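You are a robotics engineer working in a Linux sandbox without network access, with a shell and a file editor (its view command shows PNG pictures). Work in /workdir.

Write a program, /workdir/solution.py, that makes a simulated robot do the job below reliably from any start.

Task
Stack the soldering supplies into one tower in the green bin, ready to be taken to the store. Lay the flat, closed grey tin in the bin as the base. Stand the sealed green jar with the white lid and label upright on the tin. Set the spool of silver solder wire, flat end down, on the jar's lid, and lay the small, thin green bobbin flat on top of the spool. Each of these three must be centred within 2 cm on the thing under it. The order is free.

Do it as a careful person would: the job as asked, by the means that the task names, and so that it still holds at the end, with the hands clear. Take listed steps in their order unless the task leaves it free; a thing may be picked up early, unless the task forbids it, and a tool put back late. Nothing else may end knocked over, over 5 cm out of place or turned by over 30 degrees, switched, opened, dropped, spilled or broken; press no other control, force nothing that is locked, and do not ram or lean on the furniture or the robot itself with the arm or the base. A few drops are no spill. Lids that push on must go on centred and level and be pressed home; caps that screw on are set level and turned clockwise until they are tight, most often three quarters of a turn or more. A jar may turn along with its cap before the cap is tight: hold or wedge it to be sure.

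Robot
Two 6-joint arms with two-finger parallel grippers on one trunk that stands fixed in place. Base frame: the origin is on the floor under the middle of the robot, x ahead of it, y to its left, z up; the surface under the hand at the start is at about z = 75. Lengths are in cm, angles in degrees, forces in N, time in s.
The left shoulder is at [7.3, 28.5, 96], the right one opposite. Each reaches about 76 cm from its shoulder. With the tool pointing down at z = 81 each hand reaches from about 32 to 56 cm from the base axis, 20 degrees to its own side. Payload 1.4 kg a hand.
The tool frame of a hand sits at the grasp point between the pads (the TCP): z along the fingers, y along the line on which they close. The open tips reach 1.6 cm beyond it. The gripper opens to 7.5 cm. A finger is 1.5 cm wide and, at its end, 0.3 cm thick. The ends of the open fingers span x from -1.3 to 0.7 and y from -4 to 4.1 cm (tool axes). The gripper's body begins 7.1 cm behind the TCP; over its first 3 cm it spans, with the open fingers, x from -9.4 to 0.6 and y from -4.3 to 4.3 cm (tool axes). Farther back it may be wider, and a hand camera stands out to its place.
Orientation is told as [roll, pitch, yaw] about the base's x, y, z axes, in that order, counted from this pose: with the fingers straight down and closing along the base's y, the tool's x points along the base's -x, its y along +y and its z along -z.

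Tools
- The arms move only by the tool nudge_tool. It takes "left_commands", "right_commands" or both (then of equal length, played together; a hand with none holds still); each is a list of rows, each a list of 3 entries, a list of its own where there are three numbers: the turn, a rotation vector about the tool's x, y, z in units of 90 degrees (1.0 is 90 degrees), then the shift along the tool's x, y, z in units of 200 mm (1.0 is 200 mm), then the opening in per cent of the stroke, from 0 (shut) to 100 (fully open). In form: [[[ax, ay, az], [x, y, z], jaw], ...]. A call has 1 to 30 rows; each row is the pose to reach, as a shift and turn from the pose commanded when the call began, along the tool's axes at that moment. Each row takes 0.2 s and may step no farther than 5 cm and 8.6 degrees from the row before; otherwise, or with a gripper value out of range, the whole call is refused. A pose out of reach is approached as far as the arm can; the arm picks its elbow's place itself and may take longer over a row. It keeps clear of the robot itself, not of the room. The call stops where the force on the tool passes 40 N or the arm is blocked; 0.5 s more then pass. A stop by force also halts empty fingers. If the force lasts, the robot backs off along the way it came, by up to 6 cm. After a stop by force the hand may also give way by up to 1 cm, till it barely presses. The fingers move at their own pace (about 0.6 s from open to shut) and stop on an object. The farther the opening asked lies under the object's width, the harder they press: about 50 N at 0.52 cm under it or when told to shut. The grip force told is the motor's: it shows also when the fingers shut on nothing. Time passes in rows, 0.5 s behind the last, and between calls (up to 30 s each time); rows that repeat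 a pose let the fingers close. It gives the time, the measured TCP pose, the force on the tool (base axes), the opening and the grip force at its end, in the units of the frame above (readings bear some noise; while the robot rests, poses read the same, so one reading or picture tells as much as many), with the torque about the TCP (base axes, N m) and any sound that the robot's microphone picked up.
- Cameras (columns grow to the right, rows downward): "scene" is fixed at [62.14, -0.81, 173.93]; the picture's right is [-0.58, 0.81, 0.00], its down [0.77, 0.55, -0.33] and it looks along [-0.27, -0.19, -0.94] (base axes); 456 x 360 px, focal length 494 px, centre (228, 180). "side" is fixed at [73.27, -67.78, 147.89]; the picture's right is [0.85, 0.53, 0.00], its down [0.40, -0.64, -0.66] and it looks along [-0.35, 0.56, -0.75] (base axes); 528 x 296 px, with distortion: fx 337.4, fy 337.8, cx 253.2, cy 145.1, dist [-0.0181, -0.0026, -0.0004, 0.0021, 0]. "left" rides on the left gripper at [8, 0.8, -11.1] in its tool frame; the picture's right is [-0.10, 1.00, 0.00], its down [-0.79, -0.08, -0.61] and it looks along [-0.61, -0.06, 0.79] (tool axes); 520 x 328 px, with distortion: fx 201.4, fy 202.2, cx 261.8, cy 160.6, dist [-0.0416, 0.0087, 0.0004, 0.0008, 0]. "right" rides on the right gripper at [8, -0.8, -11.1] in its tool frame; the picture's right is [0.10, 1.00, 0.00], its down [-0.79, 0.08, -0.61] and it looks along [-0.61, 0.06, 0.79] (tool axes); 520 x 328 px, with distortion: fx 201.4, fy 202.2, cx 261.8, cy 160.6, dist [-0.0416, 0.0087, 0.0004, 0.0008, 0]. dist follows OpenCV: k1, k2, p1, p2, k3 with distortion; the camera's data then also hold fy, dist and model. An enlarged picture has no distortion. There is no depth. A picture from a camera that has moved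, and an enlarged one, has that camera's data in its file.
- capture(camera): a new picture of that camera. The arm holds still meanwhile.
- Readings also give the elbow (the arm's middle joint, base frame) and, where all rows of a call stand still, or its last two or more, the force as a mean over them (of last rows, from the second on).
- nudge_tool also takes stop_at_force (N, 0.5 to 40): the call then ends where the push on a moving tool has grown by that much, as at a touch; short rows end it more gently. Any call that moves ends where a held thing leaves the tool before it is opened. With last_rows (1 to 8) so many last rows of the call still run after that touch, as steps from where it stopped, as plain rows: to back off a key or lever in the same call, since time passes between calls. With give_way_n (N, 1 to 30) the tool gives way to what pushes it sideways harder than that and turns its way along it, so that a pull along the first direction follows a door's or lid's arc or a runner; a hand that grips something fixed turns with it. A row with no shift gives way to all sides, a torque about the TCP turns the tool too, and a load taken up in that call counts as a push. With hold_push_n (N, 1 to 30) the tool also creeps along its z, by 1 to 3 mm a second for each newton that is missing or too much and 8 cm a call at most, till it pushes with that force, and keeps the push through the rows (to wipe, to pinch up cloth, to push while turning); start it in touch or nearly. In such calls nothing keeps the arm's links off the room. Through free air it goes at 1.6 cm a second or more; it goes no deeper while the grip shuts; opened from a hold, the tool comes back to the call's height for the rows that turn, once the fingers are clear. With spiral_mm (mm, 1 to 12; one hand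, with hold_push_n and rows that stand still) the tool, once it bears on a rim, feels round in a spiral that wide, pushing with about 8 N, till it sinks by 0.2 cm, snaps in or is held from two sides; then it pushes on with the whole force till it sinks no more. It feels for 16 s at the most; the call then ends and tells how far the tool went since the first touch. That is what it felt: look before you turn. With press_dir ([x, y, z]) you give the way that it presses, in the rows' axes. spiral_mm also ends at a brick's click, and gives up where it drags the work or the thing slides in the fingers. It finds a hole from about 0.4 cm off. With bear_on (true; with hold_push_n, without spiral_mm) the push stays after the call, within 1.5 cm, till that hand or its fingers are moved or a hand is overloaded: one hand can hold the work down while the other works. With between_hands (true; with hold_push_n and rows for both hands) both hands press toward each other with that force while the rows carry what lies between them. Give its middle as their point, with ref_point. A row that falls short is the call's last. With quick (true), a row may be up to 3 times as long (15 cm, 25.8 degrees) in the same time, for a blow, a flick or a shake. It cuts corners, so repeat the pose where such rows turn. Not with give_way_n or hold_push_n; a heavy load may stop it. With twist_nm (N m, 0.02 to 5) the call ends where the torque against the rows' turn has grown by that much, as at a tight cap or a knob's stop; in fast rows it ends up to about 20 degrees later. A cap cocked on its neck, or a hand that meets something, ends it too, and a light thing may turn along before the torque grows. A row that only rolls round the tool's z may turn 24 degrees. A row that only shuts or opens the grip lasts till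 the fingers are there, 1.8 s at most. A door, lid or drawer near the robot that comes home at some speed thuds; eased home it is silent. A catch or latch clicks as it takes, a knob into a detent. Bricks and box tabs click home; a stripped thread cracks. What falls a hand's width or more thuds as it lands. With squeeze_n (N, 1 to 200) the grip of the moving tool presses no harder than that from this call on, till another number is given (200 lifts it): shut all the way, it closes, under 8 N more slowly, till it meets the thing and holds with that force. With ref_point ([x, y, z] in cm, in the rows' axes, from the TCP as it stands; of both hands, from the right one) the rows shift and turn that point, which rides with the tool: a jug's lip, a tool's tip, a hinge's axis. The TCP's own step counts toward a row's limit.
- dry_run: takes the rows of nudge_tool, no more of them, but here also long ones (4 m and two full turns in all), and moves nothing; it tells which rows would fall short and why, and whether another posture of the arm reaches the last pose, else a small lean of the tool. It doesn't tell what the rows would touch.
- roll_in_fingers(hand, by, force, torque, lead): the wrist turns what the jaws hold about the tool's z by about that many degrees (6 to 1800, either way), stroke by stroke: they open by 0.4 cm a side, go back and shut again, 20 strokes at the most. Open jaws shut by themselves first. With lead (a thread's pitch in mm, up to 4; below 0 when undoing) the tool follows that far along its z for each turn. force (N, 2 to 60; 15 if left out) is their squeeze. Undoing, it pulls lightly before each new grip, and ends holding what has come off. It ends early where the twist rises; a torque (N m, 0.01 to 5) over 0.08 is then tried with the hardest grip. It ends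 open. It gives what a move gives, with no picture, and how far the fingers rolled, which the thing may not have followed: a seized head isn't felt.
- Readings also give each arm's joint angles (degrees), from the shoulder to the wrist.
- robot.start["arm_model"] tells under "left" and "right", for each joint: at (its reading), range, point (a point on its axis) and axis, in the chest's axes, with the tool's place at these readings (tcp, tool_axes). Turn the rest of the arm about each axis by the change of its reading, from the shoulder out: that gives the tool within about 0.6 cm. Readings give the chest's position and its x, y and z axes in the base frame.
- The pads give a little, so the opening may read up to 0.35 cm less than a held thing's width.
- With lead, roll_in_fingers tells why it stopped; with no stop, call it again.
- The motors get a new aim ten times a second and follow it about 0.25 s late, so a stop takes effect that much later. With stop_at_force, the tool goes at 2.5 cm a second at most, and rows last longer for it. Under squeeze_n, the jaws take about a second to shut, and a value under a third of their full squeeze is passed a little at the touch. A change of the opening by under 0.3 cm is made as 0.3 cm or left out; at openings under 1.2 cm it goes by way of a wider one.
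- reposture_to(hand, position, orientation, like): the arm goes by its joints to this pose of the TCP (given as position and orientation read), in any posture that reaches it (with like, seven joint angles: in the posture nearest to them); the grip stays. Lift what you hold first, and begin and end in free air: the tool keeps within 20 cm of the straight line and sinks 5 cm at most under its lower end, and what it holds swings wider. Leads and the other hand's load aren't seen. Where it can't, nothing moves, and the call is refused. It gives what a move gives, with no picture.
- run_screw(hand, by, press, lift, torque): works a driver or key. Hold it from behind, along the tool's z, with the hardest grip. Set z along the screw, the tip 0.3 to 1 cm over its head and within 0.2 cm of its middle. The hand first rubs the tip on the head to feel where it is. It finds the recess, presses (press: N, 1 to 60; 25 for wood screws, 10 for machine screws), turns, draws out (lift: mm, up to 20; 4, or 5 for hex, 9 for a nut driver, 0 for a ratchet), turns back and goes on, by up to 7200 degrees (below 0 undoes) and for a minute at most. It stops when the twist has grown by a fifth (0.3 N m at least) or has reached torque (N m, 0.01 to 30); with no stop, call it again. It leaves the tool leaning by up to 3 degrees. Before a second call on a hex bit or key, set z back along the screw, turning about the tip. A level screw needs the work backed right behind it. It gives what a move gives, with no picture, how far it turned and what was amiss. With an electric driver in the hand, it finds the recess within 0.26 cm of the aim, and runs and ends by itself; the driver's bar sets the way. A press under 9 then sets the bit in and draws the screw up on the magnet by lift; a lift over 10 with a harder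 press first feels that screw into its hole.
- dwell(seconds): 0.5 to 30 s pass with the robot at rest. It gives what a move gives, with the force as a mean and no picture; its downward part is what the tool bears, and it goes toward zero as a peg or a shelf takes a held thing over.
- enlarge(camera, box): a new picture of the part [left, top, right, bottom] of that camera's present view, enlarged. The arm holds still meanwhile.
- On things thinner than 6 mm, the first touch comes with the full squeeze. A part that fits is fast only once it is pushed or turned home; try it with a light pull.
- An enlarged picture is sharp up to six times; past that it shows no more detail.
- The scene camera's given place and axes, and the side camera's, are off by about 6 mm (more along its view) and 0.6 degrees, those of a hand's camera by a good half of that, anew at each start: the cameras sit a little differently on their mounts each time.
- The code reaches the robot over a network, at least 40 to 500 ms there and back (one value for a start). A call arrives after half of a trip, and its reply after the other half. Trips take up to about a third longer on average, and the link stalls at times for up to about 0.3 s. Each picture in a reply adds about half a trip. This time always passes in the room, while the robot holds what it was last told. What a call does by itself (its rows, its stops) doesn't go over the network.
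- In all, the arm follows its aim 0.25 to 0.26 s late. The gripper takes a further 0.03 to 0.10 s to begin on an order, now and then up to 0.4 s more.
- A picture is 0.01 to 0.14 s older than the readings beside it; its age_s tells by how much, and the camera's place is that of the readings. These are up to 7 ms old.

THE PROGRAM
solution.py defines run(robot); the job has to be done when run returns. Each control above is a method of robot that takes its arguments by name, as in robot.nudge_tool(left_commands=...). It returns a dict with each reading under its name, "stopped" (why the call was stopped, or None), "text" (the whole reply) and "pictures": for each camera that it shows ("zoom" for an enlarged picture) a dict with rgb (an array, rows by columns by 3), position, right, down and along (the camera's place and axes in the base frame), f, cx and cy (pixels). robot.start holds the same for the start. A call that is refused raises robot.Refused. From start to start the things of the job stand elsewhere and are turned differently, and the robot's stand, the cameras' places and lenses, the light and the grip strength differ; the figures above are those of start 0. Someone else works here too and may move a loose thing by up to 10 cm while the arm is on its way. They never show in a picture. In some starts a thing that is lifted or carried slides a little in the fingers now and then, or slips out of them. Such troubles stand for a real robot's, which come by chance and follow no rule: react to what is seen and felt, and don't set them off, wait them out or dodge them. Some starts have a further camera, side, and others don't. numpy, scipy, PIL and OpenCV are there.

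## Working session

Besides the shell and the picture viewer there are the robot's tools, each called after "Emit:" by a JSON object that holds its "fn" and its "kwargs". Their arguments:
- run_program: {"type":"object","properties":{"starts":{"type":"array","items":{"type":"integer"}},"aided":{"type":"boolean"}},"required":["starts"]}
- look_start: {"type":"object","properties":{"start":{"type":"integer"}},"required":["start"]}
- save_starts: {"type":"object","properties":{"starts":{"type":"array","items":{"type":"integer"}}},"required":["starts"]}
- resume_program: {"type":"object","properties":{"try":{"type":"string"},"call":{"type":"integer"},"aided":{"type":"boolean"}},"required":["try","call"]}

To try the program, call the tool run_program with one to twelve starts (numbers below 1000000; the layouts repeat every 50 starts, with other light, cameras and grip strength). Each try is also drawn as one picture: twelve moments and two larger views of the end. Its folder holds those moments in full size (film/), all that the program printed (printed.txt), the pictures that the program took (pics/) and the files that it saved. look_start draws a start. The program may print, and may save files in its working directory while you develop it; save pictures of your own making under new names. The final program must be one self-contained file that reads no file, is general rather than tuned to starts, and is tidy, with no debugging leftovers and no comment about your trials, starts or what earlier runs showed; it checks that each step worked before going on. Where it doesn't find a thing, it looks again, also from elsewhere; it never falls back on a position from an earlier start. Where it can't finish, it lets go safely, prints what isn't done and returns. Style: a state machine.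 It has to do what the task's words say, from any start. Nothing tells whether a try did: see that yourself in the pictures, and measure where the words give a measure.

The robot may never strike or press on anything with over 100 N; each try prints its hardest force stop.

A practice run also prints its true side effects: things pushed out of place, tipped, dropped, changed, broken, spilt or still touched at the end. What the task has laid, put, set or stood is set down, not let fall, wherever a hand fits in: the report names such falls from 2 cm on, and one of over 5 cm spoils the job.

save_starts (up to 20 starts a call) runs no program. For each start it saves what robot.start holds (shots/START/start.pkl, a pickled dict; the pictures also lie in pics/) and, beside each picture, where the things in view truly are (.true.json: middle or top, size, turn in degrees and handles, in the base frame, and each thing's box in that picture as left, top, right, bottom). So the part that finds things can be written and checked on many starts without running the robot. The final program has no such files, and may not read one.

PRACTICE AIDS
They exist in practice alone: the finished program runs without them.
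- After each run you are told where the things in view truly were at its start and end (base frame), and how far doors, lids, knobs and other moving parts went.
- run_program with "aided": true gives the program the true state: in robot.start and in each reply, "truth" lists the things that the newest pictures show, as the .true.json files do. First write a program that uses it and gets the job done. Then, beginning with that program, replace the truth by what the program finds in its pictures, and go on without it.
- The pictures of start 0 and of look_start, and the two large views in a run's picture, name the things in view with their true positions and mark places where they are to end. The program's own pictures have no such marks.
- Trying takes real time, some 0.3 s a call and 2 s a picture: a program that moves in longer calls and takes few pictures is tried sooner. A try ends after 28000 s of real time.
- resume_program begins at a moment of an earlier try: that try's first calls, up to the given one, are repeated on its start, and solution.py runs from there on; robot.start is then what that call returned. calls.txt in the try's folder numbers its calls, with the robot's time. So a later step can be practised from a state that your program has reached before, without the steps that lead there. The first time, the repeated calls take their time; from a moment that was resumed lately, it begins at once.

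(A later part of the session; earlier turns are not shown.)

```bash
cd /workdir && cat src/d_arm.py && sed -n 1,300p src/e_plan.py
```

```text
# ---------------------------------------------------------------------------
# The arms: kinematics and outer shape
# ---------------------------------------------------------------------------

STROKE = 7.5
SHOULDER_OFFSET, UPPER_ARM, FOREARM, FOREARM_BEND = 2.0, 26.4, 25.22, 13.76
WRIST_LINK, WRIST_IN_TOOL = 7.4, np.array([-4.4, 0.0, -16.63])
LONGEST_STRETCH = 50.7
FINGER_TIP = np.array([[0.65, 1.6], [-0.45, 1.55]])  # its two corners: tool x, z

# Spheres that stand for a finger: tool x, distance outside its pad, tool z, radius.
FINGER_SPHERES = np.array([
    [0.45, 0.15, 1.4, 0.2], [-0.35, 0.15, 1.35, 0.2], [0.35, 0.2, 0.6, 0.3], [-1.0, 0.2, 0.6, 0.3],
    [0.3, 0.3, -0.3, 0.4], [-1.8, 0.3, -0.3, 0.4], [0.2, 0.4, -1.3, 0.5], [-1.2, 0.4, -1.3, 0.5],
    [-2.6, 0.4, -1.3, 0.5], [0.0, 0.6, -2.4, 0.75], [-1.7, 0.6, -2.4, 0.7], [-3.3, 0.6, -2.4, 0.7],
    [-0.2, 0.9, -3.7, 1.05], [-2.4, 0.9, -3.7, 1.0], [-4.6, 0.9, -3.7, 1.0], [-0.4, 1.2, -5.4, 1.4],
    [-3.0, 1.2, -5.4, 1.3], [-5.5, 1.2, -5.4, 1.3], [-7.9, 1.2, -5.6, 1.3]])
# Spheres for the gripper's body and the camera on its stalk (left hand): tool x, y, z, radius.
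PALM_SPHERES = np.vstack([
    grid([-8.2, -5.7, -3.1, -0.6], [-3.1, 0, 3.1], [-8.4], [1.7]), grid([-2.4, -0.4], [-2, 0, 2], [-6.5], [1.0]),
    grid([-4.4], [0], [-12, -15, -18], [3.2]), grid([0.5, 2, 3.5, 5, 6.5], [0.6], [-12.2], [0.9]),
    [[-8.0, 0, -11, 2.0], [8.7, 0.85, -12.0, 1.8]]])
# Spheres for the wrist's motors: outward, sideways, along the link from the wrist's middle, radius.
WRIST_SPHERES = np.vstack([grid([5.7, 8.6], [-1.3, 1.3], [-1.4, 1.4], [2.1]),
                           [[3.0, 0, -4.5, 2.6], [0, 0, -7.4, 4.2]]])
# Corners that enclose a finger (y counted from its pad) and the gripper's body.
FINGER_HULL = np.array([[0.65, 0, 1.6], [-0.6, 0, 1.6], [0.65, 0.3, 1.6], [0.62, 2.4, -5.2], [0.62, 2.4, -6.4],
                        [0.62, 0, -6.4], [-6.0, 0, -4.5], [-7.6, 0, -6.4], [-2.4, 0, -0.2]])
PALM_HULL = grid([-9.4, 0.6], [-6.2, 6.2], [-10, -6.8])


def tip_depth(lean):
    """How far the fingertips reach below the TCP."""
    lean = np.radians(np.asarray(lean))[..., None]
    return (FINGER_TIP[:, 0] * np.sin(lean) + FINGER_TIP[:, 1] * np.cos(lean)).max(-1)


class Posture:
    """The joints of an arm for a stack of tool poses."""

    def __init__(self, base, poses):
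        self.poses = poses
        x, z = poses[:, :3, 0], poses[:, :3, 2]
        self.wrist = carry(poses, WRIST_IN_TOOL[None])[:, 0]
        out = unit((self.wrist - base) * [1, 1, 0])
        self.hinge = np.cross(UP, out)
        self.link = unit(z - dot(z, self.hinge)[:, None] * self.hinge)
        self.knuckle = np.cross(self.link, self.hinge)
        self.cuff = self.wrist - WRIST_LINK * self.link
        self.base, self.shoulder = base, base + SHOULDER_OFFSET * out
        span = self.cuff - self.shoulder
        self.stretch = np.linalg.norm(span, axis=1)

        def corner(a, b, opposite):
            return np.degrees(np.arccos(np.clip((a * a + b * b - opposite ** 2) / (2 * a * b), -1, 1)))

        def pitch(v):
            return np.degrees(np.arctan2(dot(v, out), v[:, 2]))

        lift = pitch(span) - corner(UPPER_ARM, self.stretch, FOREARM)
        bend = 180 - corner(UPPER_ARM, FOREARM, self.stretch) + FOREARM_BEND
        nod = wrap(pitch(self.link) - lift - bend)
        swing = np.degrees(np.arcsin(np.clip(dot(z, self.hinge), -1, 1)))
        self.roll = np.degrees(np.arctan2(dot(np.cross(x, -self.knuckle), z), dot(x, -self.knuckle)))
        lift_rad = np.radians(lift)[:, None]
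        self.elbow = self.shoulder + UPPER_ARM * (np.sin(lift_rad) * out + np.cos(lift_rad) * UP)
        self.spare_angle = np.min([lift + 40, 118 - lift, 170 - bend, 88 - abs(nod), 80 - abs(swing),
                                   118 - abs(self.roll)], axis=0)

    @property
    def spare(self):
        """How far inside its reach the arm is (about cm; below zero it cannot get there)."""
        return np.minimum(LONGEST_STRETCH - self.stretch, (self.spare_angle - 3) / 4)

    def spheres(self, side, opening):
        """Centres (poses x spheres x 3) and radii; the fingers' spheres come first."""
        finger = FINGER_SPHERES + [0, opening / 2, 0, 0]
        hand = np.vstack([finger, finger * [1, -1, 1, 1], PALM_SPHERES * [1, side, 1, 1]])
        wrist = carry(frame(self.knuckle, self.hinge, self.link, self.wrist), WRIST_SPHERES[:, :3])
        part = np.linspace(0, 0.8, 5)[:, None]
        links = [a[:, None] + part * (b - a)[:, None] for a, b in ((self.elbow, self.cuff), (self.elbow, self.shoulder))]
        centres = np.concatenate([carry(self.poses, hand[:, :3]), wrist, links[0], links[1][:, 1:4]], axis=1)
        return centres, np.r_[hand[:, 3], WRIST_SPHERES[:, 3], 7.0, 7.0, 6.2, 5.4, 4.6, 4.5, 4.5, 4.5]

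    def jacobian(self):
        """Shift and turn of the first tool pose for a turn of each joint."""
        tcp = self.poses[0, :3, 3]
        axes = np.array([UP, self.hinge[0], self.hinge[0], self.hinge[0], self.knuckle[0], self.poses[0, :3, 2]])
        points = np.array([self.base, self.shoulder[0], self.elbow[0], self.cuff[0], self.wrist[0], self.wrist[0]])
        return np.hstack([np.cross(axes, tcp - points), axes]).T


# ---------------------------------------------------------------------------
# Planning
# ---------------------------------------------------------------------------

SHELF_SETBACK, SHELF_HEIGHTS, BENCH_DEPTH, PLATFORM_FRONT = 40.3, (101.8, 105.3), 68.0, 16.2
LEANS = np.array([-10, 0, 8, 15, 20, 25, 30, 34, 38, 41, 44, 47, 50])
RIGHTING_LEANS = np.array([-46, -42, -38, -34, -30, 44, 48, 52, 56, 60])
BIN_PLAY = 3.6  # the bin may stay this far from where it stood
RAKE_RUN_UP = 1.3  # the fingertips come down this far beside an edge that they are to push
EASY, EXTRA_MOVE = 7.0, 3.0  # costs: of a move that needs no second thought, and of making one move more
SPOT_WEIGHTS = np.array([1, 1, 1, 0.15, 0.3, 0.3])


class Furniture:
    """The shelf over the back of the bench, the wall behind it, and the robot's own platform and mast."""

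    def __init__(self, front):
        self.front = front
        self.solids = [Box([front + SHELF_SETBACK, -150, SHELF_HEIGHTS[0]], [200, 150, SHELF_HEIGHTS[1]]),
                       Box([front + SHELF_SETBACK + 7, -150, SHELF_HEIGHTS[1]], [200, 150, 120]),
                       Box([front + BENCH_DEPTH, -150, 0], [200, 150, 150]),
                       Box([-9, -44.5, 78], [PLATFORM_FRONT, 44.5, 86.5]), Box([-10, -5, 80], [1, 5, 170])]


class Purpose(enum.Enum):
    STACK = "set it on the tower"
    RELAY = "put it down at a better place"
    RIGHT = "stand it up"
    RAKE = "push it to where it can be gripped"
    SLIDE = "slide it along the bench"


@dataclasses.dataclass
class Move:
    """A hand takes a thing, which lies at `origin`, at one spot and leaves it, at `target`, at another."""

    cost: float
    purpose: Purpose
    hand: object
    shape: Shape
    take: np.ndarray
    leave: np.ndarray
    origin: np.ndarray
    target: np.ndarray


def cheapest(moves):
    return min((move for move in moves if move and np.isfinite(move.cost)), key=lambda move: move.cost, default=None)


def displaced(spots, shift):
    return spots + np.concatenate([shift, np.zeros_like(shift)], -1)


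def opening_for(shape):
    return min(STROKE, shape.width + 2.2)


def tower_z(level):
    return BENCH_Z + BIN.floor + sum(shape.height for shape in TOWER[:level])


def lift_over(shape, foot_z):
    """How far a hand must rise from a thing to be clear of it, and to bring it over the bin's rim."""
    over_rim = BENCH_Z + BIN.height + 1.5 - foot_z if foot_z > BENCH_Z + 0.2 else 0.0
    return max(shape.height - shape.tip + 1.0, over_rim)


def gap_to(body, centres, radii):
    """Least distance from each row of spheres to a body (no more than 6 cm is told)."""
    offsets = centres - body.place
    near = (offsets[..., 2] - radii < body.shape.height + 8.5) & (
        np.hypot(offsets[..., 0], offsets[..., 1]) - radii < body.shape.radius + 6)
    points = offsets[near] @ body.pose[:3, :3]
    gaps = np.full(near.shape, 20.0)
    gaps[near] = np.min([solid.distance(points) for solid in body.shape.solids], axis=0)
    return np.minimum((gaps - radii).min(-1), 6.0)


def ways_to_hold(shape, righting):
    """Rows of: lean, distance behind the thing's middle, yaw against its own. Righting adds a quarter turn of lean."""
    if righting:
        leans = RIGHTING_LEANS - (90 * np.sign(RIGHTING_LEANS) if shape.round else 0)
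        return np.column_stack([leans, 0 * leans, (0 if shape.round else 180) * (leans > 0)])
    if shape in TOPPLED:
        return grid([0, 15, 30], [0], [0, 90, 180, 270])
    return grid(LEANS, [0, 1.5, 3.0] if shape is TIN else [0], [0])


def grip_spots(hand, shape, poses, turns=np.arange(-105, 106, 15), righting=False):
    """Spots at which a thing can be gripped (its poses x ways to hold it x yaws), and a cost for each way."""
    places = poses[:, None, None, :3, 3]
    lean, offset, turn = ways_to_hold(shape, righting).T[..., None]
    if shape.round:
        yaws = hand.bearing(places) + np.asarray(turns)
    else:
        yaws = yaw_of(poses)[:, None, None] + turn + ([0, 180] if shape is TIN else [0])
    ahead = offset + (0.3 if shape.tip > 1 else 0.1 + 0.85 * np.sin(np.radians(lean)))
    tip = max(shape.tip, 0.4 if poses[0, 2, 3] > BENCH_Z + 1 else 0.0)  # not down beside a thing that bears it
    tcp = places - ahead[..., None] * heading(yaws) + (tip + tip_depth(lean))[..., None] * UP
    return spots_at(tcp, yaws, lean), (offset / 2) ** 2


def pushed(body, contacts, shifts):
    """Where a flat thing gets to when it is pushed at each contact by each shift: steps x pushes poses."""
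    yaw, arm = np.full(len(contacts), yaw_of(body.pose)), local(body.pose, contacts)
    track = []
    for part in np.arange(1, 5) / 4:
        lever = arm[:, :1] * heading(yaw) + arm[:, 1:2] * heading(yaw + 90)
        yaw = yaw + np.degrees(np.cross(lever, shifts / 4)[:, 2] / (body.shape.radius ** 2 + dot(arm, arm)))
        lever = arm[:, :1] * heading(yaw) + arm[:, 1:2] * heading(yaw + 90)
        track.append(upright(contacts + part * shifts - lever, yaw))
    return np.array(track)


class Layout:
    """The bench as it is, or as it would be, and what the hands can do in it."""

    def __init__(self, hands, furniture, things):
        self.hands, self.furniture, self.things = hands, furniture, things

    def without(self, *shapes):
        return Layout(self.hands, self.furniture, {s: b for s, b in self.things.items() if s not in shapes})

    def after(self, shape, target):
        """The layout once a thing has gone to a target, with all that is in it."""
        motion = target @ inverse(self.things[shape].pose)
        changed = {s: Body(s, motion @ b.pose, b.doubt) for s, b in self.things.items()
                   if s is shape or (shape is BIN and self.in_bin(b.place))}
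        return Layout(self.hands, self.furniture, self.things | changed)

    def in_bin(self, place):
        return BIN in self.things and (abs(local(self.things[BIN].pose, place)[:2]) < BIN.inner).all()

    def under(self, place):
        """The things that bear one standing at a place."""
        return [s for s, b in self.things.items() if s in TOWER and b.place[2] + s.height < place[2] + 0.5
                and gap_to(b, np.array([[*place[:2], b.middle[2]]]), 0.0) < 0.5]

    def over(self, shape):
        """The things that stand on one, the topmost first."""
        above = [s for s, b in self.things.items() if s in TOWER and shape in self.under(b.place)]
        return sorted(above, key=lambda s: -self.things[s].place[2])

    def room_round(self, shape, poses):
        """Distance from a thing at each pose to the nearest other thing."""
        centres = carry(poses, shape.spheres[:, :3])
        gaps = [gap_to(body, centres, shape.spheres[:, 3]) for body in self.without(shape).things.values()]
        return np.min([np.full(centres.shape[:-2], 6.0)] + gaps, axis=0)

    def slack(self, hand, spots, opening, touching=()):
        """What each spot has to spare (cm) in reach and in distance from everything about."""
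        poses = tool_pose(spots)
        slack = 1.5 * Posture(hand.base, poses).spare
        within = slack > -1
        if not within.any():
            return slack
        centres, radii = Posture(hand.base, poses[within]).spheres(hand.side, opening)
        rest = slice(2 * len(FINGER_SPHERES), None)
        radii[rest] += 0.4
        gaps = [slack[within], 2 * (centres[:, rest, 2] - radii[rest] - BENCH_Z).min(1)]
        gaps += [(solid.distance(centres) - radii).min(1) - 0.3 for solid in self.furniture.solids]
        for shape, body in self.things.items():
            part = rest if shape in touching else slice(None)
            gaps.append(gap_to(body, centres[:, part], radii[part]) + (0.6 if shape in touching else -0.15))
        slack[within] = np.min(gaps, axis=0)
        return slack

    def strain(self, hand, spots, shifts, opening, touching=()):
        """The cost of using each spot at all the given shifts from it; endless where one is not possible."""
        slack = np.full(len(spots), 9.0)
        for shift in shifts:
            alive = slack > 0
            slack[alive] = np.minimum(slack[alive], self.slack(hand, displaced(spots, shift)[alive], opening, touching))
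        roll = Posture(hand.base, tool_pose(spots)).roll
        cost = ((spots[:, 4] - 20) / 22) ** 2 + (roll / 65) ** 2 + 1.5 * np.maximum(2.0 - slack, 0) ** 2
        for spot in hand.bad_spots:
            cost += 5 * np.exp(-((wrap(spots - spot) * SPOT_WEIGHTS) ** 2).sum(1) / 25)
        return np.where(slack > 0, cost + (0.4 if hand.parked else 0.0), np.inf)

    # -- taking and leaving ---------------------------------------------------

    def grip_strain(self, hand, shape, spots, place):
        lift = lift_over(shape, place[2])
        shifts = [part * lift * UP for part in ((0, 1, 0.5) if lift > 3 else (0, 1))]
        return self.without(shape).strain(hand, spots, shifts, opening_for(shape), self.under(place))

    def grips(self, hand, shape, poses, **options):
        """For each pose of a thing and each way to hold it: the best spot's cost, and that spot."""
        spots, cost = grip_spots(hand, shape, poses, **options)
        cost = cost + self.grip_strain(hand, shape, spots.reshape(-1, 6), poses[0, :3, 3]).reshape(spots.shape[:3])
        return cost.min(2), np.take_along_axis(spots, cost.argmin(2)[..., None, None], 2)[:, :, 0]

    def transfer(self, purpose, shape, targets, extra, **options):
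        """The best way to take a thing from where it is to one of the targets, each of which has an extra cost."""
        moves, origin, righting = [], self.things[shape].pose, purpose is Purpose.RIGHT
        for hand in self.hands:
            take_cost, take = self.grips(hand, shape, origin[None], righting=righting)
            if np.isfinite(take_cost).any() and len(targets):
                load = shape.twin if righting else shape
                leave_cost, leave = self.without(shape).grips(hand, load, targets, righting=righting, **options)
                cost = take_cost + leave_cost + extra[:, None]
                i, way = np.unravel_index(cost.argmin(), cost.shape)
                moves.append(Move(cost[i, way], purpose, hand, shape, take[0, way], leave[i, way], origin, targets[i]))
        return cheapest(moves)

    def leaving_spot(self, move):
        """The spot that sets the load, as it now sits in the fingers, level on its target; or None."""
        hand, place = move.hand, move.target[:3, 3]
        if self.without(*self.under(place)).room_round(move.shape, move.target[None])[0] < 0:
            return None
        turn, tilt = grid([0, -5, 5] if move.shape is TIN else [0, -12, 12, -24, 24], np.arange(-21, 22, 1.5)).T
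        spots = spots_at(np.zeros(3), move.leave[3] + turn, spot_of(inverse(hand.grip))[4] + tilt)
        spots[:, :3] = place - (tool_pose(spots) @ hand.grip)[:, :3, 3]
        for margin in (0.0, 0.7):
            cost = self.grip_strain(hand, move.shape, displaced(spots, margin * UP), place)
            cost += (tilt / 2.5) ** 2 + (turn / turn.max()) ** 2
            if np.isfinite(cost).any():
                return spots[cost.argmin()]
        return None

    # -- the tower's site -----------------------------------------------------

    def building_cost(self, places, level):
        """The cost of setting down everything from a level up, for a tower at each place."""
        bare = self.without(*TOWER)
        total = np.zeros(len(places))
        for level in range(level, len(TOWER)):
            poses = upright(np.column_stack([places[:, :2], np.full(len(places), tower_z(level))]))
            costs = [bare.grips(hand, TOWER[level], poses, turns=[-30, 0, 30])[0] for hand in self.hands]
            total += np.min(costs, (0, 2))
        return total

    def targets(self, level):
        """Poses at which the thing of a level may be left, and what each costs for the rest of the tower."""
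        if level:
            return upright([*self.things[TOWER[level - 1]].place[:2], tower_z(level)])[None], np.zeros(1)
        offsets, yaws = grid([-3.4, -1.7, 0], [-2.2, 0, 2.2], [BIN.floor]), np.arange(-60.0, 61, 10)
        poses = upright(offsets[:, None], yaws)
        corners = carry(poses, grid([-5, 5], [-2.75, 2.75], [0]))
        room = (BIN.inner - abs(corners[..., :2])).min((2, 3))
        later = self.building_cost(carry(self.things[BIN].pose, offsets), 1) + 0.08 * dot(offsets, offsets)
        cost = later[:, None] + 2.5 * np.maximum(1.8 - room, 0) ** 2
        usable = (room > 0.7) & np.isfinite(cost)
        return self.things[BIN].pose @ poses[usable], cost[usable]

    def leaving_costs(self, level):
        """For each hand and each way to hold the thing of a level, the cost of building on from there."""
        targets, later = self.targets(level)
        if not len(targets):
            return np.full((len(self.hands), 1), np.inf)
        return np.array([(self.grips(hand, TOWER[level], targets)[0] + later[:, None]).min(0) for hand in self.hands])

    def stack(self, level):
        targets, later = self.targets(level)
        return self.transfer(Purpose.STACK, TOWER[level], targets, later - min(later, default=0))

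    def site_cost(self, level):
        if level:
            return self.building_cost(self.things[TOWER[level - 1]].place[None], level)[0]
        return self.without(*TOWER).leaving_costs(0).min()

    def bin_shift(self, level, home):
        """Where to slide the bin so that the tower is within easy reach; None if it is well where it is."""
        best_cost, best = self.site_cost(level) - (12 if level else 7), None
        pose = self.things[BIN].pose
        for pull, aside in [(3.0, 0), (2.6, 1.5), (2.6, -1.5), *grid([6, 9, 12, 15], [0, 3, -3])]:
            shift = np.array([-pull, aside, 0.0])
            cost = 0.25 * np.linalg.norm(shift) + (5 if np.linalg.norm(pose[:3, 3] + shift - home) > BIN_PLAY else 0)
            if cost < best_cost and pose[0, 3] - pull - 12 > self.furniture.front and self.without(*TOWER).slide(shift):
                cost += 1.5 * len(self.in_bins_way(shift)) + self.after(BIN, shifted(pose, shift)).site_cost(level)
                if cost < best_cost:
                    best_cost, best = cost, shift
        return best

    def in_bins_way(self, shift):
        track = np.array([shifted(self.things[BIN].pose, part * shift) for part in (0.25, 0.5, 0.75, 1)])
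        centres = carry(track, BIN.spheres[:, :3])
        return [s for s in TOWER if s in self.things and not self.in_bin(self.things[s].place)
                and gap_to(self.things[s], centres, BIN.spheres[:, 3]).min() < 1.0]

    def slide(self, shift):
        """The best way to slide the bin by one of its long walls."""
        pose, opening = self.things[BIN].pose, opening_for(BIN)
        x, y, turn, lean = grid([-7.8, -6.5, -4, 0, 4, 6.5, 7.8], [-7.5, 7.5], [0, 180], np.arange(0, 61, 4)).T
        spots = spots_at(carry(pose, np.column_stack([x, y, BIN.tip + tip_depth(lean)])), yaw_of(pose) + turn, lean)
        target, lift, moves = shifted(pose, shift), lift_over(BIN, BENCH_Z) * UP, []
        for hand in self.hands:
            cost = sum(self.after(BIN, shifted(pose, way)).strain(hand, spots, [way, way + lift], opening, [BIN])
                       for way in (0 * shift, shift / 2, shift))
            centres, radii = Posture(hand.base, tool_pose(spots)).spheres(hand.side, opening)
            cost[gap_to(self.things[BIN], centres, radii) < 0.5] = np.inf
            take = spots[cost.argmin()]
            moves.append(Move(cost.min(), Purpose.SLIDE, hand, BIN, take, displaced(take, shift), pose, target))
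        return cheapest(moves)

    # -- moves that only prepare another --------------------------------------
```

```bash
cd /workdir && sed -n 300,530p src/e_plan.py
```

```text
    def free_places(self, shape, later=None):
        """Places on the bench, away from the bin and out of the way of a later move."""
        places = grid(np.arange(max(self.furniture.front + shape.radius + 3, 28), 58, 4), np.arange(-36, 37, 4), [BENCH_Z])
        for middle in [self.things[BIN].place] + ([later.origin[:3, 3], later.target[:3, 3]] if later else []):
            places = places[(abs(places - middle)[:, :2] > [shape.radius + 14, shape.radius + 11]).any(1)]
        if later:
            centres, radii = Posture(later.hand.base, tool_pose([later.take, later.leave])).spheres(later.hand.side, STROKE)
            gaps = cdist(places + shape.height / 2 * UP, centres.reshape(-1, 3)) - np.tile(radii, 2)
            places = places[gaps.min(1) > shape.radius + 3.5]
        return places

    def put_away(self, move):
        """The move, changed so that the load goes onto the nearest free part of the bench; or None."""
        places = self.free_places(move.shape)
        poses = upright(places, move.hand.bearing(places))
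        cost = np.linalg.norm(places - move.hand.pose[:3, 3], axis=1) + 3 * (6 - self.room_round(move.shape, poses)) ** 2
        for target in poses[np.argsort(cost)[:40]]:
            leave = spots_at(target[:3, 3], yaw_of(target), move.leave[4])
            other = dataclasses.replace(move, purpose=Purpose.RELAY, leave=leave, target=target)
            if self.leaving_spot(other) is not None:
                return other
        return None

    def spare_poses(self, shape, hand, turns, later=None):
        """The best poses for a thing on free parts of the bench within a hand's easy reach, and their costs."""
        places = self.free_places(shape, later)
        poses = upright(places[:, None], hand.bearing(places)[:, None] + turns).reshape(-1, 4, 4)
        room, places = self.room_round(shape, poses), poses[:, :3, 3]
        way, reach = np.linalg.norm(places - self.things[shape].place, axis=1), np.hypot(*(places - hand.base).T[:2])
        cost = 0.06 * way + 0.3 * (6 - room) ** 2 + 0.3 * np.maximum(abs(reach - 48) - 10, 0)
        best = [i for i in np.argsort(cost) if room[i] > 2 and way[i] > 3][:40 * len(turns)]
        return poses[best], cost[best]

    def relay(self, shape, later=None, onward=None):
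        """The best way to put a thing on a free part of the bench; `onward` holds its leaving costs, if known."""
        if onward is None:
            onward = np.array([[0.3 * np.linalg.norm(self.things[BIN].place - hand.base)] for hand in self.hands])
            onward -= onward.min()
        builder, onward = min(zip(self.hands, onward), key=lambda pair: pair[1].min())
        poses, cost = self.spare_poses(shape, builder, [-50, -25, 0, 25, 50] if shape is TIN else [0], later)
        if not len(poses):
            return None
        onward = (self.grips(builder, shape, poses, turns=[-30, 0, 30])[0] + onward).min(1)
        return self.transfer(Purpose.RELAY, shape, poses, cost + onward, turns=[-40, 0, 40])

    def stand_up(self, shape):
        return cheapest(self.transfer(Purpose.RIGHT, shape, *self.spare_poses(shape, hand, [0])) for hand in self.hands)

    def righting(self, shape):
        """The best way to stand a toppled thing up, or to lay it so that this can be done."""
        options = [self.stand_up(shape)]
        for hand in self.hands:
            poses, cost = self.spare_poses(shape, hand, [-135, -90, 90, 135, 180])
            if len(poses):
                onward = self.grips(hand, shape, poses, righting=True)[0].min(1)
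                move = self.transfer(Purpose.RELAY, shape, poses, cost + onward - min(onward.min(), 50))
                then = move and self.after(shape, move.target).stand_up(shape)
                options.append(then and dataclasses.replace(move, cost=EXTRA_MOVE + 0.3 * move.cost + then.cost))
        return cheapest(options)

    def ease(self, shape, poses):
        """The most slack that any grip has on a thing at each pose, up to what is ample."""
        best = []
        for hand in self.hands:
            spots = grip_spots(hand, shape, poses)[0][:, 4::6]
            slack = self.without(shape).slack(hand, spots.reshape(-1, 6), opening_for(shape))
            best.append(slack.reshape(len(poses), -1).max(1))
        return np.minimum(np.max(best, axis=0), 3.5)

    def rake(self):
        """The best way to push or hook the tin, with shut fingers, toward where it can be gripped."""
        tin = self.things[TIN]
        rim = np.vstack([grid([-3.8, -2, 0, 2, 3.8], [s * 2.75], [0], [s * 90], [-25, 0, 25], [2.5, 5, 8])
                         for s in (-1, 1)]
                        + [grid([s * 5], [-1.4, 1.4], [0], [90 - s * 90], [-25, 0, 25], [2.5, 5, 8]) for s in (-1, 1)])
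        contacts, outward = carry(tin.pose, rim[:, :3]), yaw_of(tin.pose) + rim[:, 3]
        ways, lengths = -heading(outward + rim[:, 4]), rim[:, 5:]
        track = pushed(tin, contacts, ways * lengths)
        room, room_now = self.room_round(TIN, track).min(0), self.room_round(TIN, tin.pose[None])[0]
        slant = abs(wrap(yaw_of(track[-1]) - yaw_of(tin.pose)) - rim[:, 4])
        ease, ends = self.ease(TIN, track[-1]), track[-1, :, :3, 3]
        gain = ease - self.ease(TIN, tin.pose[None])
        usable = (room > min(1.0, room_now)) & (slant < 36) & (gain > 0.7) & (ends[:, 0] > self.furniture.front + 8)
        usable &= (ease > 1.5) | (ends[:, 0] < tin.place[0] + 0.3)
        stances = np.vstack([grid([-30, 0, 30], [10, 25, 40], [0])]
                            + [grid(side * np.array([70, 90, 105]), [0], -side * np.array([40, 52, 60, 65]))
                               for side in (-1, 1)])
        i, k = grid(np.flatnonzero(usable), range(len(stances))).astype(int).T
        shifts, moves = (ways * (lengths + RAKE_RUN_UP))[i], []
        for hand in self.hands if usable.any() else []:
            tips = (contacts - RAKE_RUN_UP * ways)[i] + 0.6 * UP
            spots = spots_at(tips, hand.bearing(tin.place) + stances[k, 0], stances[k, 1], stances[k, 2])
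            spots[:, :3] -= FINGER_TIP[0, 1] * tool_pose(spots)[:, :3, 2]
            cost = self.strain(hand, spots, [0 * UP, 2.5 * UP, shifts / 2, shifts], 0.0, [TIN])
            cost += (0.25 * lengths[:, 0] + (slant / 25) ** 2 - 1.2 * gain)[i] + (spots[:, 5] / 55) ** 4
            n = cost.argmin()
            moves.append(Move(cost[n], Purpose.RAKE, hand, TIN, spots[n], displaced(spots[n], shifts[n]),
                              tin.pose, track[-1, i[n]]))
        return cheapest(moves)

    def prepare_site(self, level, home):
        """The next step in bringing the bin within reach, if that is needed."""
        shift = self.bin_shift(level, home)
        if shift is None:
            return None
        blockers = self.in_bins_way(shift)
        move = None if blockers else self.slide(shift)
        if not move and not blockers:
            blockers = [s for s in TOWER[level:] if s in self.things and self.without(s).slide(shift)]
        return move or cheapest(self.relay(s, self.without(*TOWER).slide(shift)) for s in blockers)

    def fetch(self, level):
        """The best way to take the thing of a level: straight to the tower, or else to a better place first."""
        direct = self.stack(level)
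        if direct and direct.cost < EASY:
            return direct
        onward = self.leaving_costs(level) - min(self.targets(level)[1], default=0) + EXTRA_MOVE
        return cheapest([direct, self.relay(TOWER[level], onward=onward)])

    def next_move(self, level):
        """What to do next toward setting down the thing of a level; None if nothing helps."""
        clutter = [s for below in TOWER[:level + 1] for s in self.over(below) if s in TOWER[level + 1:]]
        if clutter:
            return self.relay(clutter[0])
        best = self.fetch(level)
        if best and best.cost < EASY:
            return best
        helpers = [self.rake()] if TOWER[level] is TIN else []
        for other in (s for s in TOWER[level + 1:] if s in self.things):
            freed = self.without(other).fetch(level)
            if freed and (not best or freed.cost + EXTRA_MOVE < best.cost):
                helpers.append(self.relay(other, freed))
        options = [best]
        for move in filter(None, helpers):
            then = self.after(move.shape, move.target).fetch(level)
            cost = EXTRA_MOVE + 0.3 * max(move.cost, 0) + 0.2 * move.shape.weight + (then.cost if then else 50)
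            options.append(dataclasses.replace(move, cost=cost))
        return cheapest(options)

    # -- ways through the air -------------------------------------------------

    def flight_slack(self, hand, spots):
        """Slack at each spot with the load and the other arm counted in, and the height of the lowest part."""
        poses = tool_pose(spots)
        layout = self.without(hand.load)
        slack = layout.slack(hand, spots, hand.opening)
        centres, radii = Posture(hand.base, poses).spheres(hand.side, hand.opening)
        lowest = (centres[..., 2] - radii).min(1)
        if hand.load:
            load = carry(poses @ hand.grip, hand.load.spheres[:, :3])
            slack = np.minimum(slack, layout.room_round(hand.load, poses @ hand.grip))
            lowest = np.minimum(lowest, (load[..., 2] - hand.load.spheres[:, 3]).min(1))
        other = next(h for h in self.hands if h is not hand)
        parts, sizes = other.spheres()
        big, bigger = radii > 1.35, sizes > 1.35
        apart = cdist(centres[:, big].reshape(-1, 3), parts[bigger]) - sizes[bigger]
        apart = (apart.min(1).reshape(len(spots), -1) - radii[big]).min(1) - 2.5
        return np.min([slack, apart, lowest - BENCH_Z], axis=0), lowest

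    def route(self, hand, goal):
        """Spots that lead a hand to a goal, well clear of everything and, where it can be, above it; or None."""
        start = spot_of(hand.pose)
        nodes = [start, goal]
        for end in (start, goal):
            away = -heading(np.array([end[3], hand.bearing(end[:3])]))
            nodes += [displaced(end, lift * UP) for lift in (2, 4, 6, 9, 12, 15)]
            nodes += [displaced(end, lift * UP + back * way)
                      for lift, back, way in itertools.product([0, 3, 6, 9, 13], [5, 11], away)]
        random = np.random.default_rng(0)
        between = start + random.uniform(0, 1, (160, 1)) * (goal - start)
        between += random.normal(0, 1, between.shape) * [7, 7, 0, 20, 8, 0] - [3, 0, 0, 0, 0, 0]
        between[:, 2] = random.uniform(83, 97, len(between))
        nodes = np.vstack([nodes, between])
        slack, _ = self.flight_slack(hand, nodes)
        start_slack, goal_slack = slack[:2]
        nodes = nodes[(slack > 0.3) | (np.arange(len(nodes)) < 2)][:110]
        length = cdist(nodes * SPOT_WEIGHTS, nodes * SPOT_WEIGHTS) + 1e-3

        def toll(slack, lowest):
            return 1 + 0.8 * np.maximum(3 - slack, 0) ** 2 + 0.5 * np.clip(BENCH_Z + 8 - lowest, 0, 3)

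        def true_cost(i, j):
            spots = np.linspace(nodes[i], nodes[j], int(length[i, j] / 0.8) + 2)
            slack, lowest = self.flight_slack(hand, spots)
            from_start, from_goal = cdist(nodes[:2] * SPOT_WEIGHTS, spots * SPOT_WEIGHTS)
            least = np.minimum(start_slack + 0.15 * from_start, goal_slack + 0.15 * from_goal) - 0.5
            return np.inf if (slack < np.minimum(least, 0.3)).any() else 3 + length[i, j] * toll(slack, lowest).mean()

        node_toll = np.minimum(toll(*self.flight_slack(hand, nodes)), 4)
        cost = 3 + length * (0.8 + 0.25 * (node_toll[:, None] + node_toll))
        checked = np.zeros(cost.shape, bool)
        for _ in range(700):
            total, before = dijkstra(cost, indices=1, return_predecessors=True)
            if not np.isfinite(total[0]):
                break
            path = [0]
            while path[-1] != 1:
                path.append(before[path[-1]])
            fresh = [(i, j) for i, j in zip(path, path[1:]) if not checked[i, j]]
            if not fresh:
                return nodes[path[1:]]
            for i, j in fresh:
                cost[i, j] = cost[j, i] = true_cost(i, j)
                checked[i, j] = checked[j, i] = True
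            cost[~checked] *= 1.003
        return None

    def vantage(self, hand, spot, lift):
        """A spot about so far above another and, if need be, behind it, from which its hand can look there."""
        lift = max(lift, BENCH_Z + JAR.height + 2.0 - (spot[2] - tip_depth(spot[4])))
        more, back, lean = grid([-3, 0, 2, 4], [1, 4, 7, 10, 14, 18], [0, -8, -16, 8]).T
        places = spot[:3] + (lift + more[:, None]) * UP - back[:, None] * heading(hand.bearing(spot[:3]))
        spots = spots_at(places, spot[3], spot[4] + lean, spot[5])
        slack, lowest = self.flight_slack(hand, spots)
        cost = 0.3 * back + 0.3 * abs(more) + 0.15 * abs(lean) + np.maximum(3 - slack, 0) ** 2
        return spots[(cost + 1.2 * np.maximum(BENCH_Z + JAR.height + 1.5 - lowest, 0)).argmin()]

    def way_out(self, hand):
        """A spot near a hand, mostly above it, at which it has more room."""
        spot = spot_of(hand.pose)
        lift, back = grid([-1.5, 0.1, 2, 4], [0, 3]).T
        spots = displaced(spot, lift[:, None] * UP - back[:, None] * heading(hand.bearing(spot[:3])))
        slack, _ = self.flight_slack(hand, spots)
        return spots[(np.minimum(slack, 3) - 0.1 * abs(lift - 2) - 0.4 * back).argmax()]
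```

```bash
cd /workdir && cat src/f_hand.py src/g_bench.py
```

```text
# ---------------------------------------------------------------------------
# Driving a hand
# ---------------------------------------------------------------------------

TOOL_AT_ZERO = np.diag([-1.0, 1.0, -1.0])
MOST_ROWS, MOST_TURN = 30, 6.5
SQUEEZE = 40.0
JOINT_STIFFNESS = np.array([8000, 8000, 8000, 1000, 1000, 1000])  # N cm per radian
JOINT_FRICTION = np.radians([0.2, 0.75, 0.55, 0.4, 0.35, 0.3])  # how far each joint trails for it
BIAS_SPREAD = np.diag(np.r_[np.radians([0.6, 0.6, 1.0, 2.0, 2.0, 2.0]), 0.8, 0.8, 0.8] ** 2)


class Trouble(Exception):
    """A step did not go as it should have."""


class Hand:
    """One arm. `read` is the tool's pose by the motors, `aim` the commanded one, `pose` where it truly is."""

    def __init__(self, robot, name):
        self.robot, self.name = robot, name
        self.side = 1 if name == "left" else -1
        chest = np.array(robot.start["chest position"])
        self.stand = chest + np.array(robot.start["arm_model"][name]["point"][0]) * [1, 1, 0]
        self.bias = np.zeros(9)  # errors of the six joints' readings, and a shift of the whole arm
        self.bias_spread = BIAS_SPREAD
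        self.mount = None  # the camera's pose on the tool
        self.checked_at = None  # the pose read when a picture last confirmed the bias
        self.load, self.grip = None, None  # what it holds, and that thing's pose in the tool's frame
        self.parked = False
        self.adrift = False  # whether the robot may count its rows from another command than `aim`
        self.bad_spots = []  # where it has met with trouble
        self.take_readings(robot.start)
        self.aim, self.jaw = self.read, STROKE

    def take_readings(self, reply):
        self.read = np.eye(4)
        turn = Rotation.from_euler("xyz", reply[f"{self.name}_orientation"], degrees=True)
        self.read[:3] = np.column_stack([turn.as_matrix() @ TOOL_AT_ZERO, reply[f"{self.name}_position"]])
        self.opening = reply[f"{self.name}_width"]

    @property
    def holding(self):
        return self.load is not None and self.load.width - 1.5 < self.opening < self.load.width + 0.8

    def bearing(self, places):
        way = places - self.base
        return np.degrees(np.arctan2(way[..., 1], way[..., 0]))

    def spheres(self):
        centres, radii = Posture(self.base, self.pose[None]).spheres(self.side, self.opening)
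        return centres[0], radii

    # -- where it truly is ----------------------------------------------------

    def jacobian(self, read):
        return Posture(self.stand, read[None]).jacobian()

    def effect_of_bias(self, read):
        return np.hstack([self.jacobian(read), np.eye(6, 3)])

    @property
    def base(self):
        return self.stand + self.bias[6:]

    @property
    def pose(self):
        return twisted(self.read, self.effect_of_bias(self.read) @ self.bias)

    def reading_for(self, pose):
        read = pose
        for _ in range(3):
            read = twisted(pose, -self.effect_of_bias(read) @ self.bias)
        return read

    @property
    def doubt(self):
        """How far off `pose` may be, in cm and in degrees."""
        if self.checked_at is None:
            return 0.6, 4.0
        way, turn = gap_between(self.checked_at, self.read)
        return min(0.15 + 0.01 * way + 0.006 * turn, 0.6), min(0.4 + 0.02 * way + 0.02 * turn, 2.0)

    def correct(self, twist):
        """Explains an error seen in the pose by the likeliest change of the bias."""
        effect = self.effect_of_bias(self.read)
        gain = self.bias_spread @ effect.T @ np.linalg.inv(effect @ self.bias_spread @ effect.T)
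        self.bias += gain @ twist
        self.bias_spread = (np.eye(9) - gain @ effect) @ self.bias_spread + 0.1 * BIAS_SPREAD
        self.checked_at = self.read

    # -- moving ---------------------------------------------------------------

    def play(self, aims, pace, **options):
        """Commands the poses one after the other, with as many rows between them as the pace asks for."""
        path = [self.aim]
        for aim in aims:
            start, (way, turn) = path[-1], gap_between(path[-1], aim)
            count = int(max(way / (1.3 * pace), turn / (1.25 * MOST_TURN))) + 1
            path += [twisted(start, (k + 1) / count * twist_between(start, aim)) for k in range(count)]
        for first in range(1, len(path), MOST_ROWS):
            some = path[first:first + MOST_ROWS]
            steps = inverse(self.aim) @ np.array(some)
            turns = Rotation.from_matrix(steps[:, :3, :3]).as_rotvec(degrees=True)
            rows = [[(turn / 90).tolist(), (step[:3, 3] / 20).tolist(), 100 * self.jaw / STROKE]
                    for turn, step in zip(turns, steps)]
            reply = self.robot.nudge_tool(**{f"{self.name}_commands": rows}, **options)
            self.take_readings(reply)
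            self.aim = self.read if reply["stopped"] else some[-1]
            self.adrift |= "out of reach" in reply["text"]
            if reply["stopped"]:
                self.bad_spots.append(spot_of(self.pose))
                raise Trouble(f"the {self.name} arm {reply['stopped']}")
            if self.load and not self.holding:
                raise Trouble(f"the {self.load.name} has left the fingers")

    def sag(self, jacobian):
        """How far the load's weight holds each joint back."""
        return jacobian[2] * (self.load.weight if self.load else 0.0) / JOINT_STIFFNESS

    def leads(self, reads):
        """How far the command must be ahead at each of these readings, for the load and the joints' friction."""
        jacobian = self.jacobian(self.read)
        drag = np.linalg.pinv(jacobian) @ twist_between(self.read, self.aim) - self.sag(jacobian)
        for before, read in zip([self.read, *reads], reads):
            jacobian = self.jacobian(read)
            drag = drag + 2 * np.linalg.pinv(jacobian) @ twist_between(before, read)
            drag = np.clip(drag, -JOINT_FRICTION, JOINT_FRICTION)
            yield jacobian @ (self.sag(jacobian) + drag)

    def readings_along(self, spots, pace):
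        corners = np.vstack([spot_of(self.pose), spots])
        legs = np.diff(corners, axis=0)
        rows = np.maximum(np.linalg.norm(legs[:, :3], axis=1) / pace, np.linalg.norm(legs[:, 3:], axis=1) / MOST_TURN)
        marks = np.r_[0, np.cumsum(np.ceil(rows + 1e-6))]
        times = np.unique(np.r_[0.3, np.arange(1, marks[-1] + 1), marks[-1] - 0.3])
        path = tool_pose(np.column_stack([np.interp(times, marks, column) for column in corners.T]))
        return [self.reading_for(pose) for pose in path]

    def follow(self, spots, pace):
        """Goes through the spots in free air, at so many cm a row."""
        self.parked = False
        reads = self.readings_along(spots, pace)
        self.play([twisted(read, lead) for read, lead in zip(reads, self.leads(reads))], pace)
        way, turn = gap_between(reads[-1], self.read)
        if self.adrift or way > 1.6 or turn > 4:
            self.fall_short_of(reads[-1])

    def go_on(self, spot, pace):
        """Goes on the same way as last, with the lead that the command has proved to need."""
        lead, reads = twist_between(self.read, self.aim), self.readings_along(spot, pace)
        self.play([twisted(read, lead) for read in reads], pace)
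        if self.adrift:
            self.fall_short_of(reads[-1])

    def fall_short_of(self, read):
        """The robot's command stays behind by as much as the arm could not follow."""
        self.aim, self.adrift = twisted(self.aim, twist_between(read, self.read)), False

    def shift(self, shift, pace=1.0):
        self.follow(displaced(spot_of(self.pose), shift), pace)

    def bear_down(self, spot):
        """Hands the load's weight over to what is under it; tells how far above the spot the hand comes to rest."""
        jacobian = self.jacobian(self.read)
        aim = twisted(shifted(self.aim, spot[:3] - self.pose[:3, 3]), -jacobian @ self.sag(jacobian))
        for depth in (0.5, 0.9, 1.3, 1.8):
            self.play([shifted(aim, -depth * UP)], 0.35)
            above = self.pose[2, 3] - spot[2]
            if above + depth + 0.2 * self.load.weight > 0.45:
                break
        self.play([shifted(aim, (above + 0.4) * UP)], 0.6)  # fingertips that press would drag the support as they open
        return above

    def set_jaws(self, opening):
        self.jaw = opening
        self.play([self.aim], 1.0, squeeze_n=SQUEEZE)

    # -- its camera -----------------------------------------------------------

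    def view(self, tint):
        """A new picture, placed in the tool's frame."""
        view = View(self.robot.capture(camera=self.name)["pictures"][self.name], tint)
        view.pose = inverse(self.read) @ view.pose if self.mount is None else self.mount
        if self.mount is None:
            fingers = view.fit(FINGERS, np.eye(4), (0.6, 0.6, 0.6, 0.35, 0.35, 0.35))
            if fingers.match > 0.7:
                view.pose = self.mount = inverse(fingers.pose) @ view.pose
        for side in (-1, 1):
            view.blank((FINGER_HULL + [0, self.opening / 2, 0]) * [1, side, 1], 2)
        view.blank(PALM_HULL, 4)
        return view

    def examine_load(self, view):
        """Finds in such a picture how the load now sits in the fingers."""
        pads = np.array([0, 0, 0.8])
        down = -self.pose[2, :3] * [1, 0, 1]
        best = view.fit(self.load, self.grip, (0.15, 0.1, 0.15, 1.5, 1.5, 1.5), slack=0.2, hinge=pads)
        match, closeness = max(best.match + 0.1, 0.7), best.closeness + 0.05
        for sunk, tilt in grid([0, 0.6, 1.2], [0, -12, 12]) if match < 0.98 else []:
            start = nudged(np.r_[sunk * down, 0, np.radians(tilt), 0], pads) @ self.grip
            body = view.fit(self.load, start, (0.5, 0.1, 0.5, 1.5, 8, 1.5), slack=0.4, hinge=pads)
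            if body.confirmed and body.match > match and body.closeness > closeness:
                best, closeness = body, body.closeness
        if best.confirmed:
            self.grip = best.pose
        return best


# ---------------------------------------------------------------------------
# Keeping track of the things
# ---------------------------------------------------------------------------

SEARCH_AREA = np.array([[15.0, -55.0], [88.0, 70.0]])
STRAY = 12.0  # how far from its known place a thing is looked for at once
CLOSE_UP = 45.0  # from farther off, the little that shows of a covered thing is easily mistaken


def front_edge_votes(view, xs):
    """How much of a line at each x looks like the bench's front edge, where its warm white meets the floor's grey."""
    points = grid(xs, np.arange(-60, 60), [BENCH_Z]).reshape(len(xs), -1, 3)
    usable, warmth = 1.0, 0.0
    for side in (-1, 1):
        pixels = view.project(points + [0.6 * side, 0, 0])
        usable = usable * view.sample(view.clear * view.features["pale"], pixels)
        warmth = warmth + side * np.log(view.sample(view.rgb, pixels) + 0.05) @ [1, 0, -1]
    return np.convolve(((usable > 0.9) * ramp(warmth, 0.02, 0.07)).sum(1), np.ones(3) / 3, "same")


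class Bench(Layout):
    """The layout as far as the pictures have shown it."""

    edge_xs = np.arange(12.0, 36, 0.25)

    def __init__(self, hands):
        super().__init__(hands, Furniture(PLATFORM_FRONT), {})
        self.edge_votes = np.zeros(len(self.edge_xs))

    def find_furniture(self, views):
        """Places the bench by its front edge in the fixed cameras' pictures, and marks in them what the shelf hides."""
        self.edge_votes += sum(front_edge_votes(view, self.edge_xs) for view in views)
        if self.edge_votes.max() > np.median(self.edge_votes) + 8:
            self.furniture = Furniture(self.edge_xs[self.edge_votes.argmax()])
            shelf = self.furniture.front + np.array([SHELF_SETBACK, BENCH_DEPTH])
            for view, y in itertools.product(views, range(-80, 80, 10)):
                view.blank(grid(shelf, [y, y + 10], SHELF_HEIGHTS), 1)

    def rest_height(self, shape, place):
        """The height at which a thing seen at about this place must be standing."""
        heights = [BENCH_Z + (BIN.floor if shape in TOWER and self.in_bin(place) else 0.0)]
        heights += [self.things[s].place[2] + s.height for s in self.under(place + UP) if s is not shape]
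        return max(heights) if shape in TOWER else BENCH_Z

    def search(self, view, shape, doubt, others):
        """The most convincing sight of a shape round its known place, on the bench or on the tower; or None."""
        known = self.things.get(shape)
        found = view.candidates(shape, BENCH_Z, *(known.place[:2] + [[-STRAY], [STRAY]] if known else SEARCH_AREA), 3)
        for below in self.without(shape, BIN, TRAY).things.values():
            if shape in TOWER and self.in_bin(below.place):
                found += view.candidates(shape, below.place[2] + below.shape.height, *below.place[:2] + [[-3], [3]], 1)
        best, least = None, 0.33
        for score, pose in found:
            body = view.fit(shape, pose, doubt, others, 1.6 * shape.search[0])
            merit = body.match * view.colour_match(body) * np.sqrt(score) * ramp(body.shown, 0.1, 0.6)
            taken = any(other.shape is not shape and other.shape in TOWER and shape in TOWER and other.match > 0.6
                        and body.place[2] < other.place[2] + other.shape.height - 0.7
                        and other.hides(view.eye, view.eye + 3 * (body.middle - view.eye)[None])[0] for other in others)
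            if body.match > 0.62 and merit > least and not taken:
                best, least = body, merit
        return best

    def sight(self, view, camera_doubt, pivot, seek, extra):
        """The things as this picture shows them: each looked for where it is known to be, then round about."""
        shift, turn = camera_doubt
        seen = {}
        for shape, known in self.things.items():
            off = np.hypot(shift, np.radians(turn) * np.linalg.norm(known.place - pivot))
            aside = np.hypot(off, known.doubt)
            doubt = (aside, aside, off, turn, turn, turn + 30 * known.doubt / shape.radius)
            seen[shape] = view.fit(shape, known.pose, doubt, [*self.things.values(), *extra], min(1.3 * aside, 1.5))
        for shape in [BIN, TRAY, *TOWER]:
            body = seen.get(shape)
            if body and self.over(shape):
                body.match *= body.match > 0.8 and np.linalg.norm(body.place - view.eye) < CLOSE_UP
                continue
            if (body and body.match > 0.72) or not (shape in seek or (body and body.shown > 0.4)):
                continue
            others = [b if b.match > 0.6 else self.things[s] for s, b in seen.items()] + list(extra)
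            found = self.search(view, shape, (0.5, 0.5, max(shift, 0.3 * turn), turn, turn, 8), others)
            if found and (not body or found.match > body.match + 0.08):
                seen[shape] = found
        return seen

    def observe(self, view, camera_doubt, pivot, seek=(), riding=()):
        """Brings the known places up to date from a picture; `riding` are bodies that move with the camera.

        Returns how each thing looked, and the twist about the pivot by which the camera's pose was off.
        """
        shift, turn = camera_doubt
        total = np.zeros(6)
        twist = view.rough_turn(self.things.values(), pivot, 2.2 * turn) if turn > 1.5 else total
        for _ in range(3):
            total = total + twist
            for rider in [view, *riding]:
                rider.pose = nudged(twist, pivot) @ rider.pose
            seen = self.sight(view, (shift, min(turn, 1.5)), pivot, seek, riding)
            bodies = sorted((b for b in seen.values() if b.confirmed), key=lambda b: (b.shape is not BIN, b.place[2]))
            twist, changes, doubts = self.reconcile(bodies, camera_doubt, pivot, total)
            if (abs(twist / TWIST_UNITS) < [0.7, 0.7, 0.7, 1.2, 1.2, 1.2]).all():
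                break
        for body, change, doubt in zip(bodies, changes, doubts):
            shape, pose = body.shape, twisted(body.pose, change)
            yaw = wrap(yaw_of(pose), shape.period or 360)
            pose = upright([*pose[:2, 3], self.rest_height(shape, pose[:3, 3])], yaw)
            if shape is BIN and BIN in self.things:
                self.things = self.after(BIN, pose).things
            self.things[shape] = Body(shape, pose, doubt)
        return seen, total + twist

    def reconcile(self, bodies, camera_doubt, pivot, camera_moved):
        """Shares out the differences between seen and known poses among the camera and the things.

        All things stand upright at known heights; one that seems far from its place is taken to have moved.
        """
        count = len(bodies)
        expected, spread = np.zeros((count + 1, 6)), np.zeros((count + 1, 6))
        expected[0], spread[0] = -camera_moved, np.repeat(camera_doubt, 3) * TWIST_UNITS
        links = np.zeros((count, 6, count + 1, 6))
        for i, body in enumerate(bodies, 1):
            shape, place = body.shape, body.place
            known = self.things.get(shape) or Body(shape, body.pose, 10.0)
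            expected[i] = [*(known.place - place)[:2], self.rest_height(shape, place) - place[2],
                           *np.cross(body.pose[:3, 2], UP)[:2], np.radians(shape.turn_to(body.pose, known.pose))]
            spread[i] = [known.doubt, known.doubt, 0.05, 0.005, 0.005, known.doubt / shape.radius]
            links[i - 1, :, i], links[i - 1, :, 0] = np.eye(6), -np.eye(6)
            links[i - 1, :3, 0, 3:] = np.cross(np.eye(3), place - pivot)
        links = links.reshape(count, 6, -1) if count else []
        variance, belief = spread ** 2, np.ones(count)
        for _ in range(5):
            weight, pull = np.diag(1 / variance.ravel()), (expected / variance).ravel()
            for body, link, share in zip(bodies, links, belief):
                weight += share * link.T @ body.weight @ link
                pull += share * link.T @ body.pull
            covariance = np.linalg.inv(weight)
            solution = (covariance @ pull).reshape(-1, 6)
            misses = [link @ solution.ravel() for link in links]
            belief = [1 / (1 + miss @ body.weight @ miss / 8) for body, miss in zip(bodies, misses)]
            variance[1:] = spread[1:] ** 2 + (solution - expected)[1:] ** 2 * [0.5, 0.5, 0, 0, 0, 0.5]
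        doubts = np.sqrt(np.diag(covariance).reshape(-1, 6)[1:, :2].mean(1))
        return solution[0], solution[1:], np.clip(doubts + 0.05, 0.15, 1.2)
```

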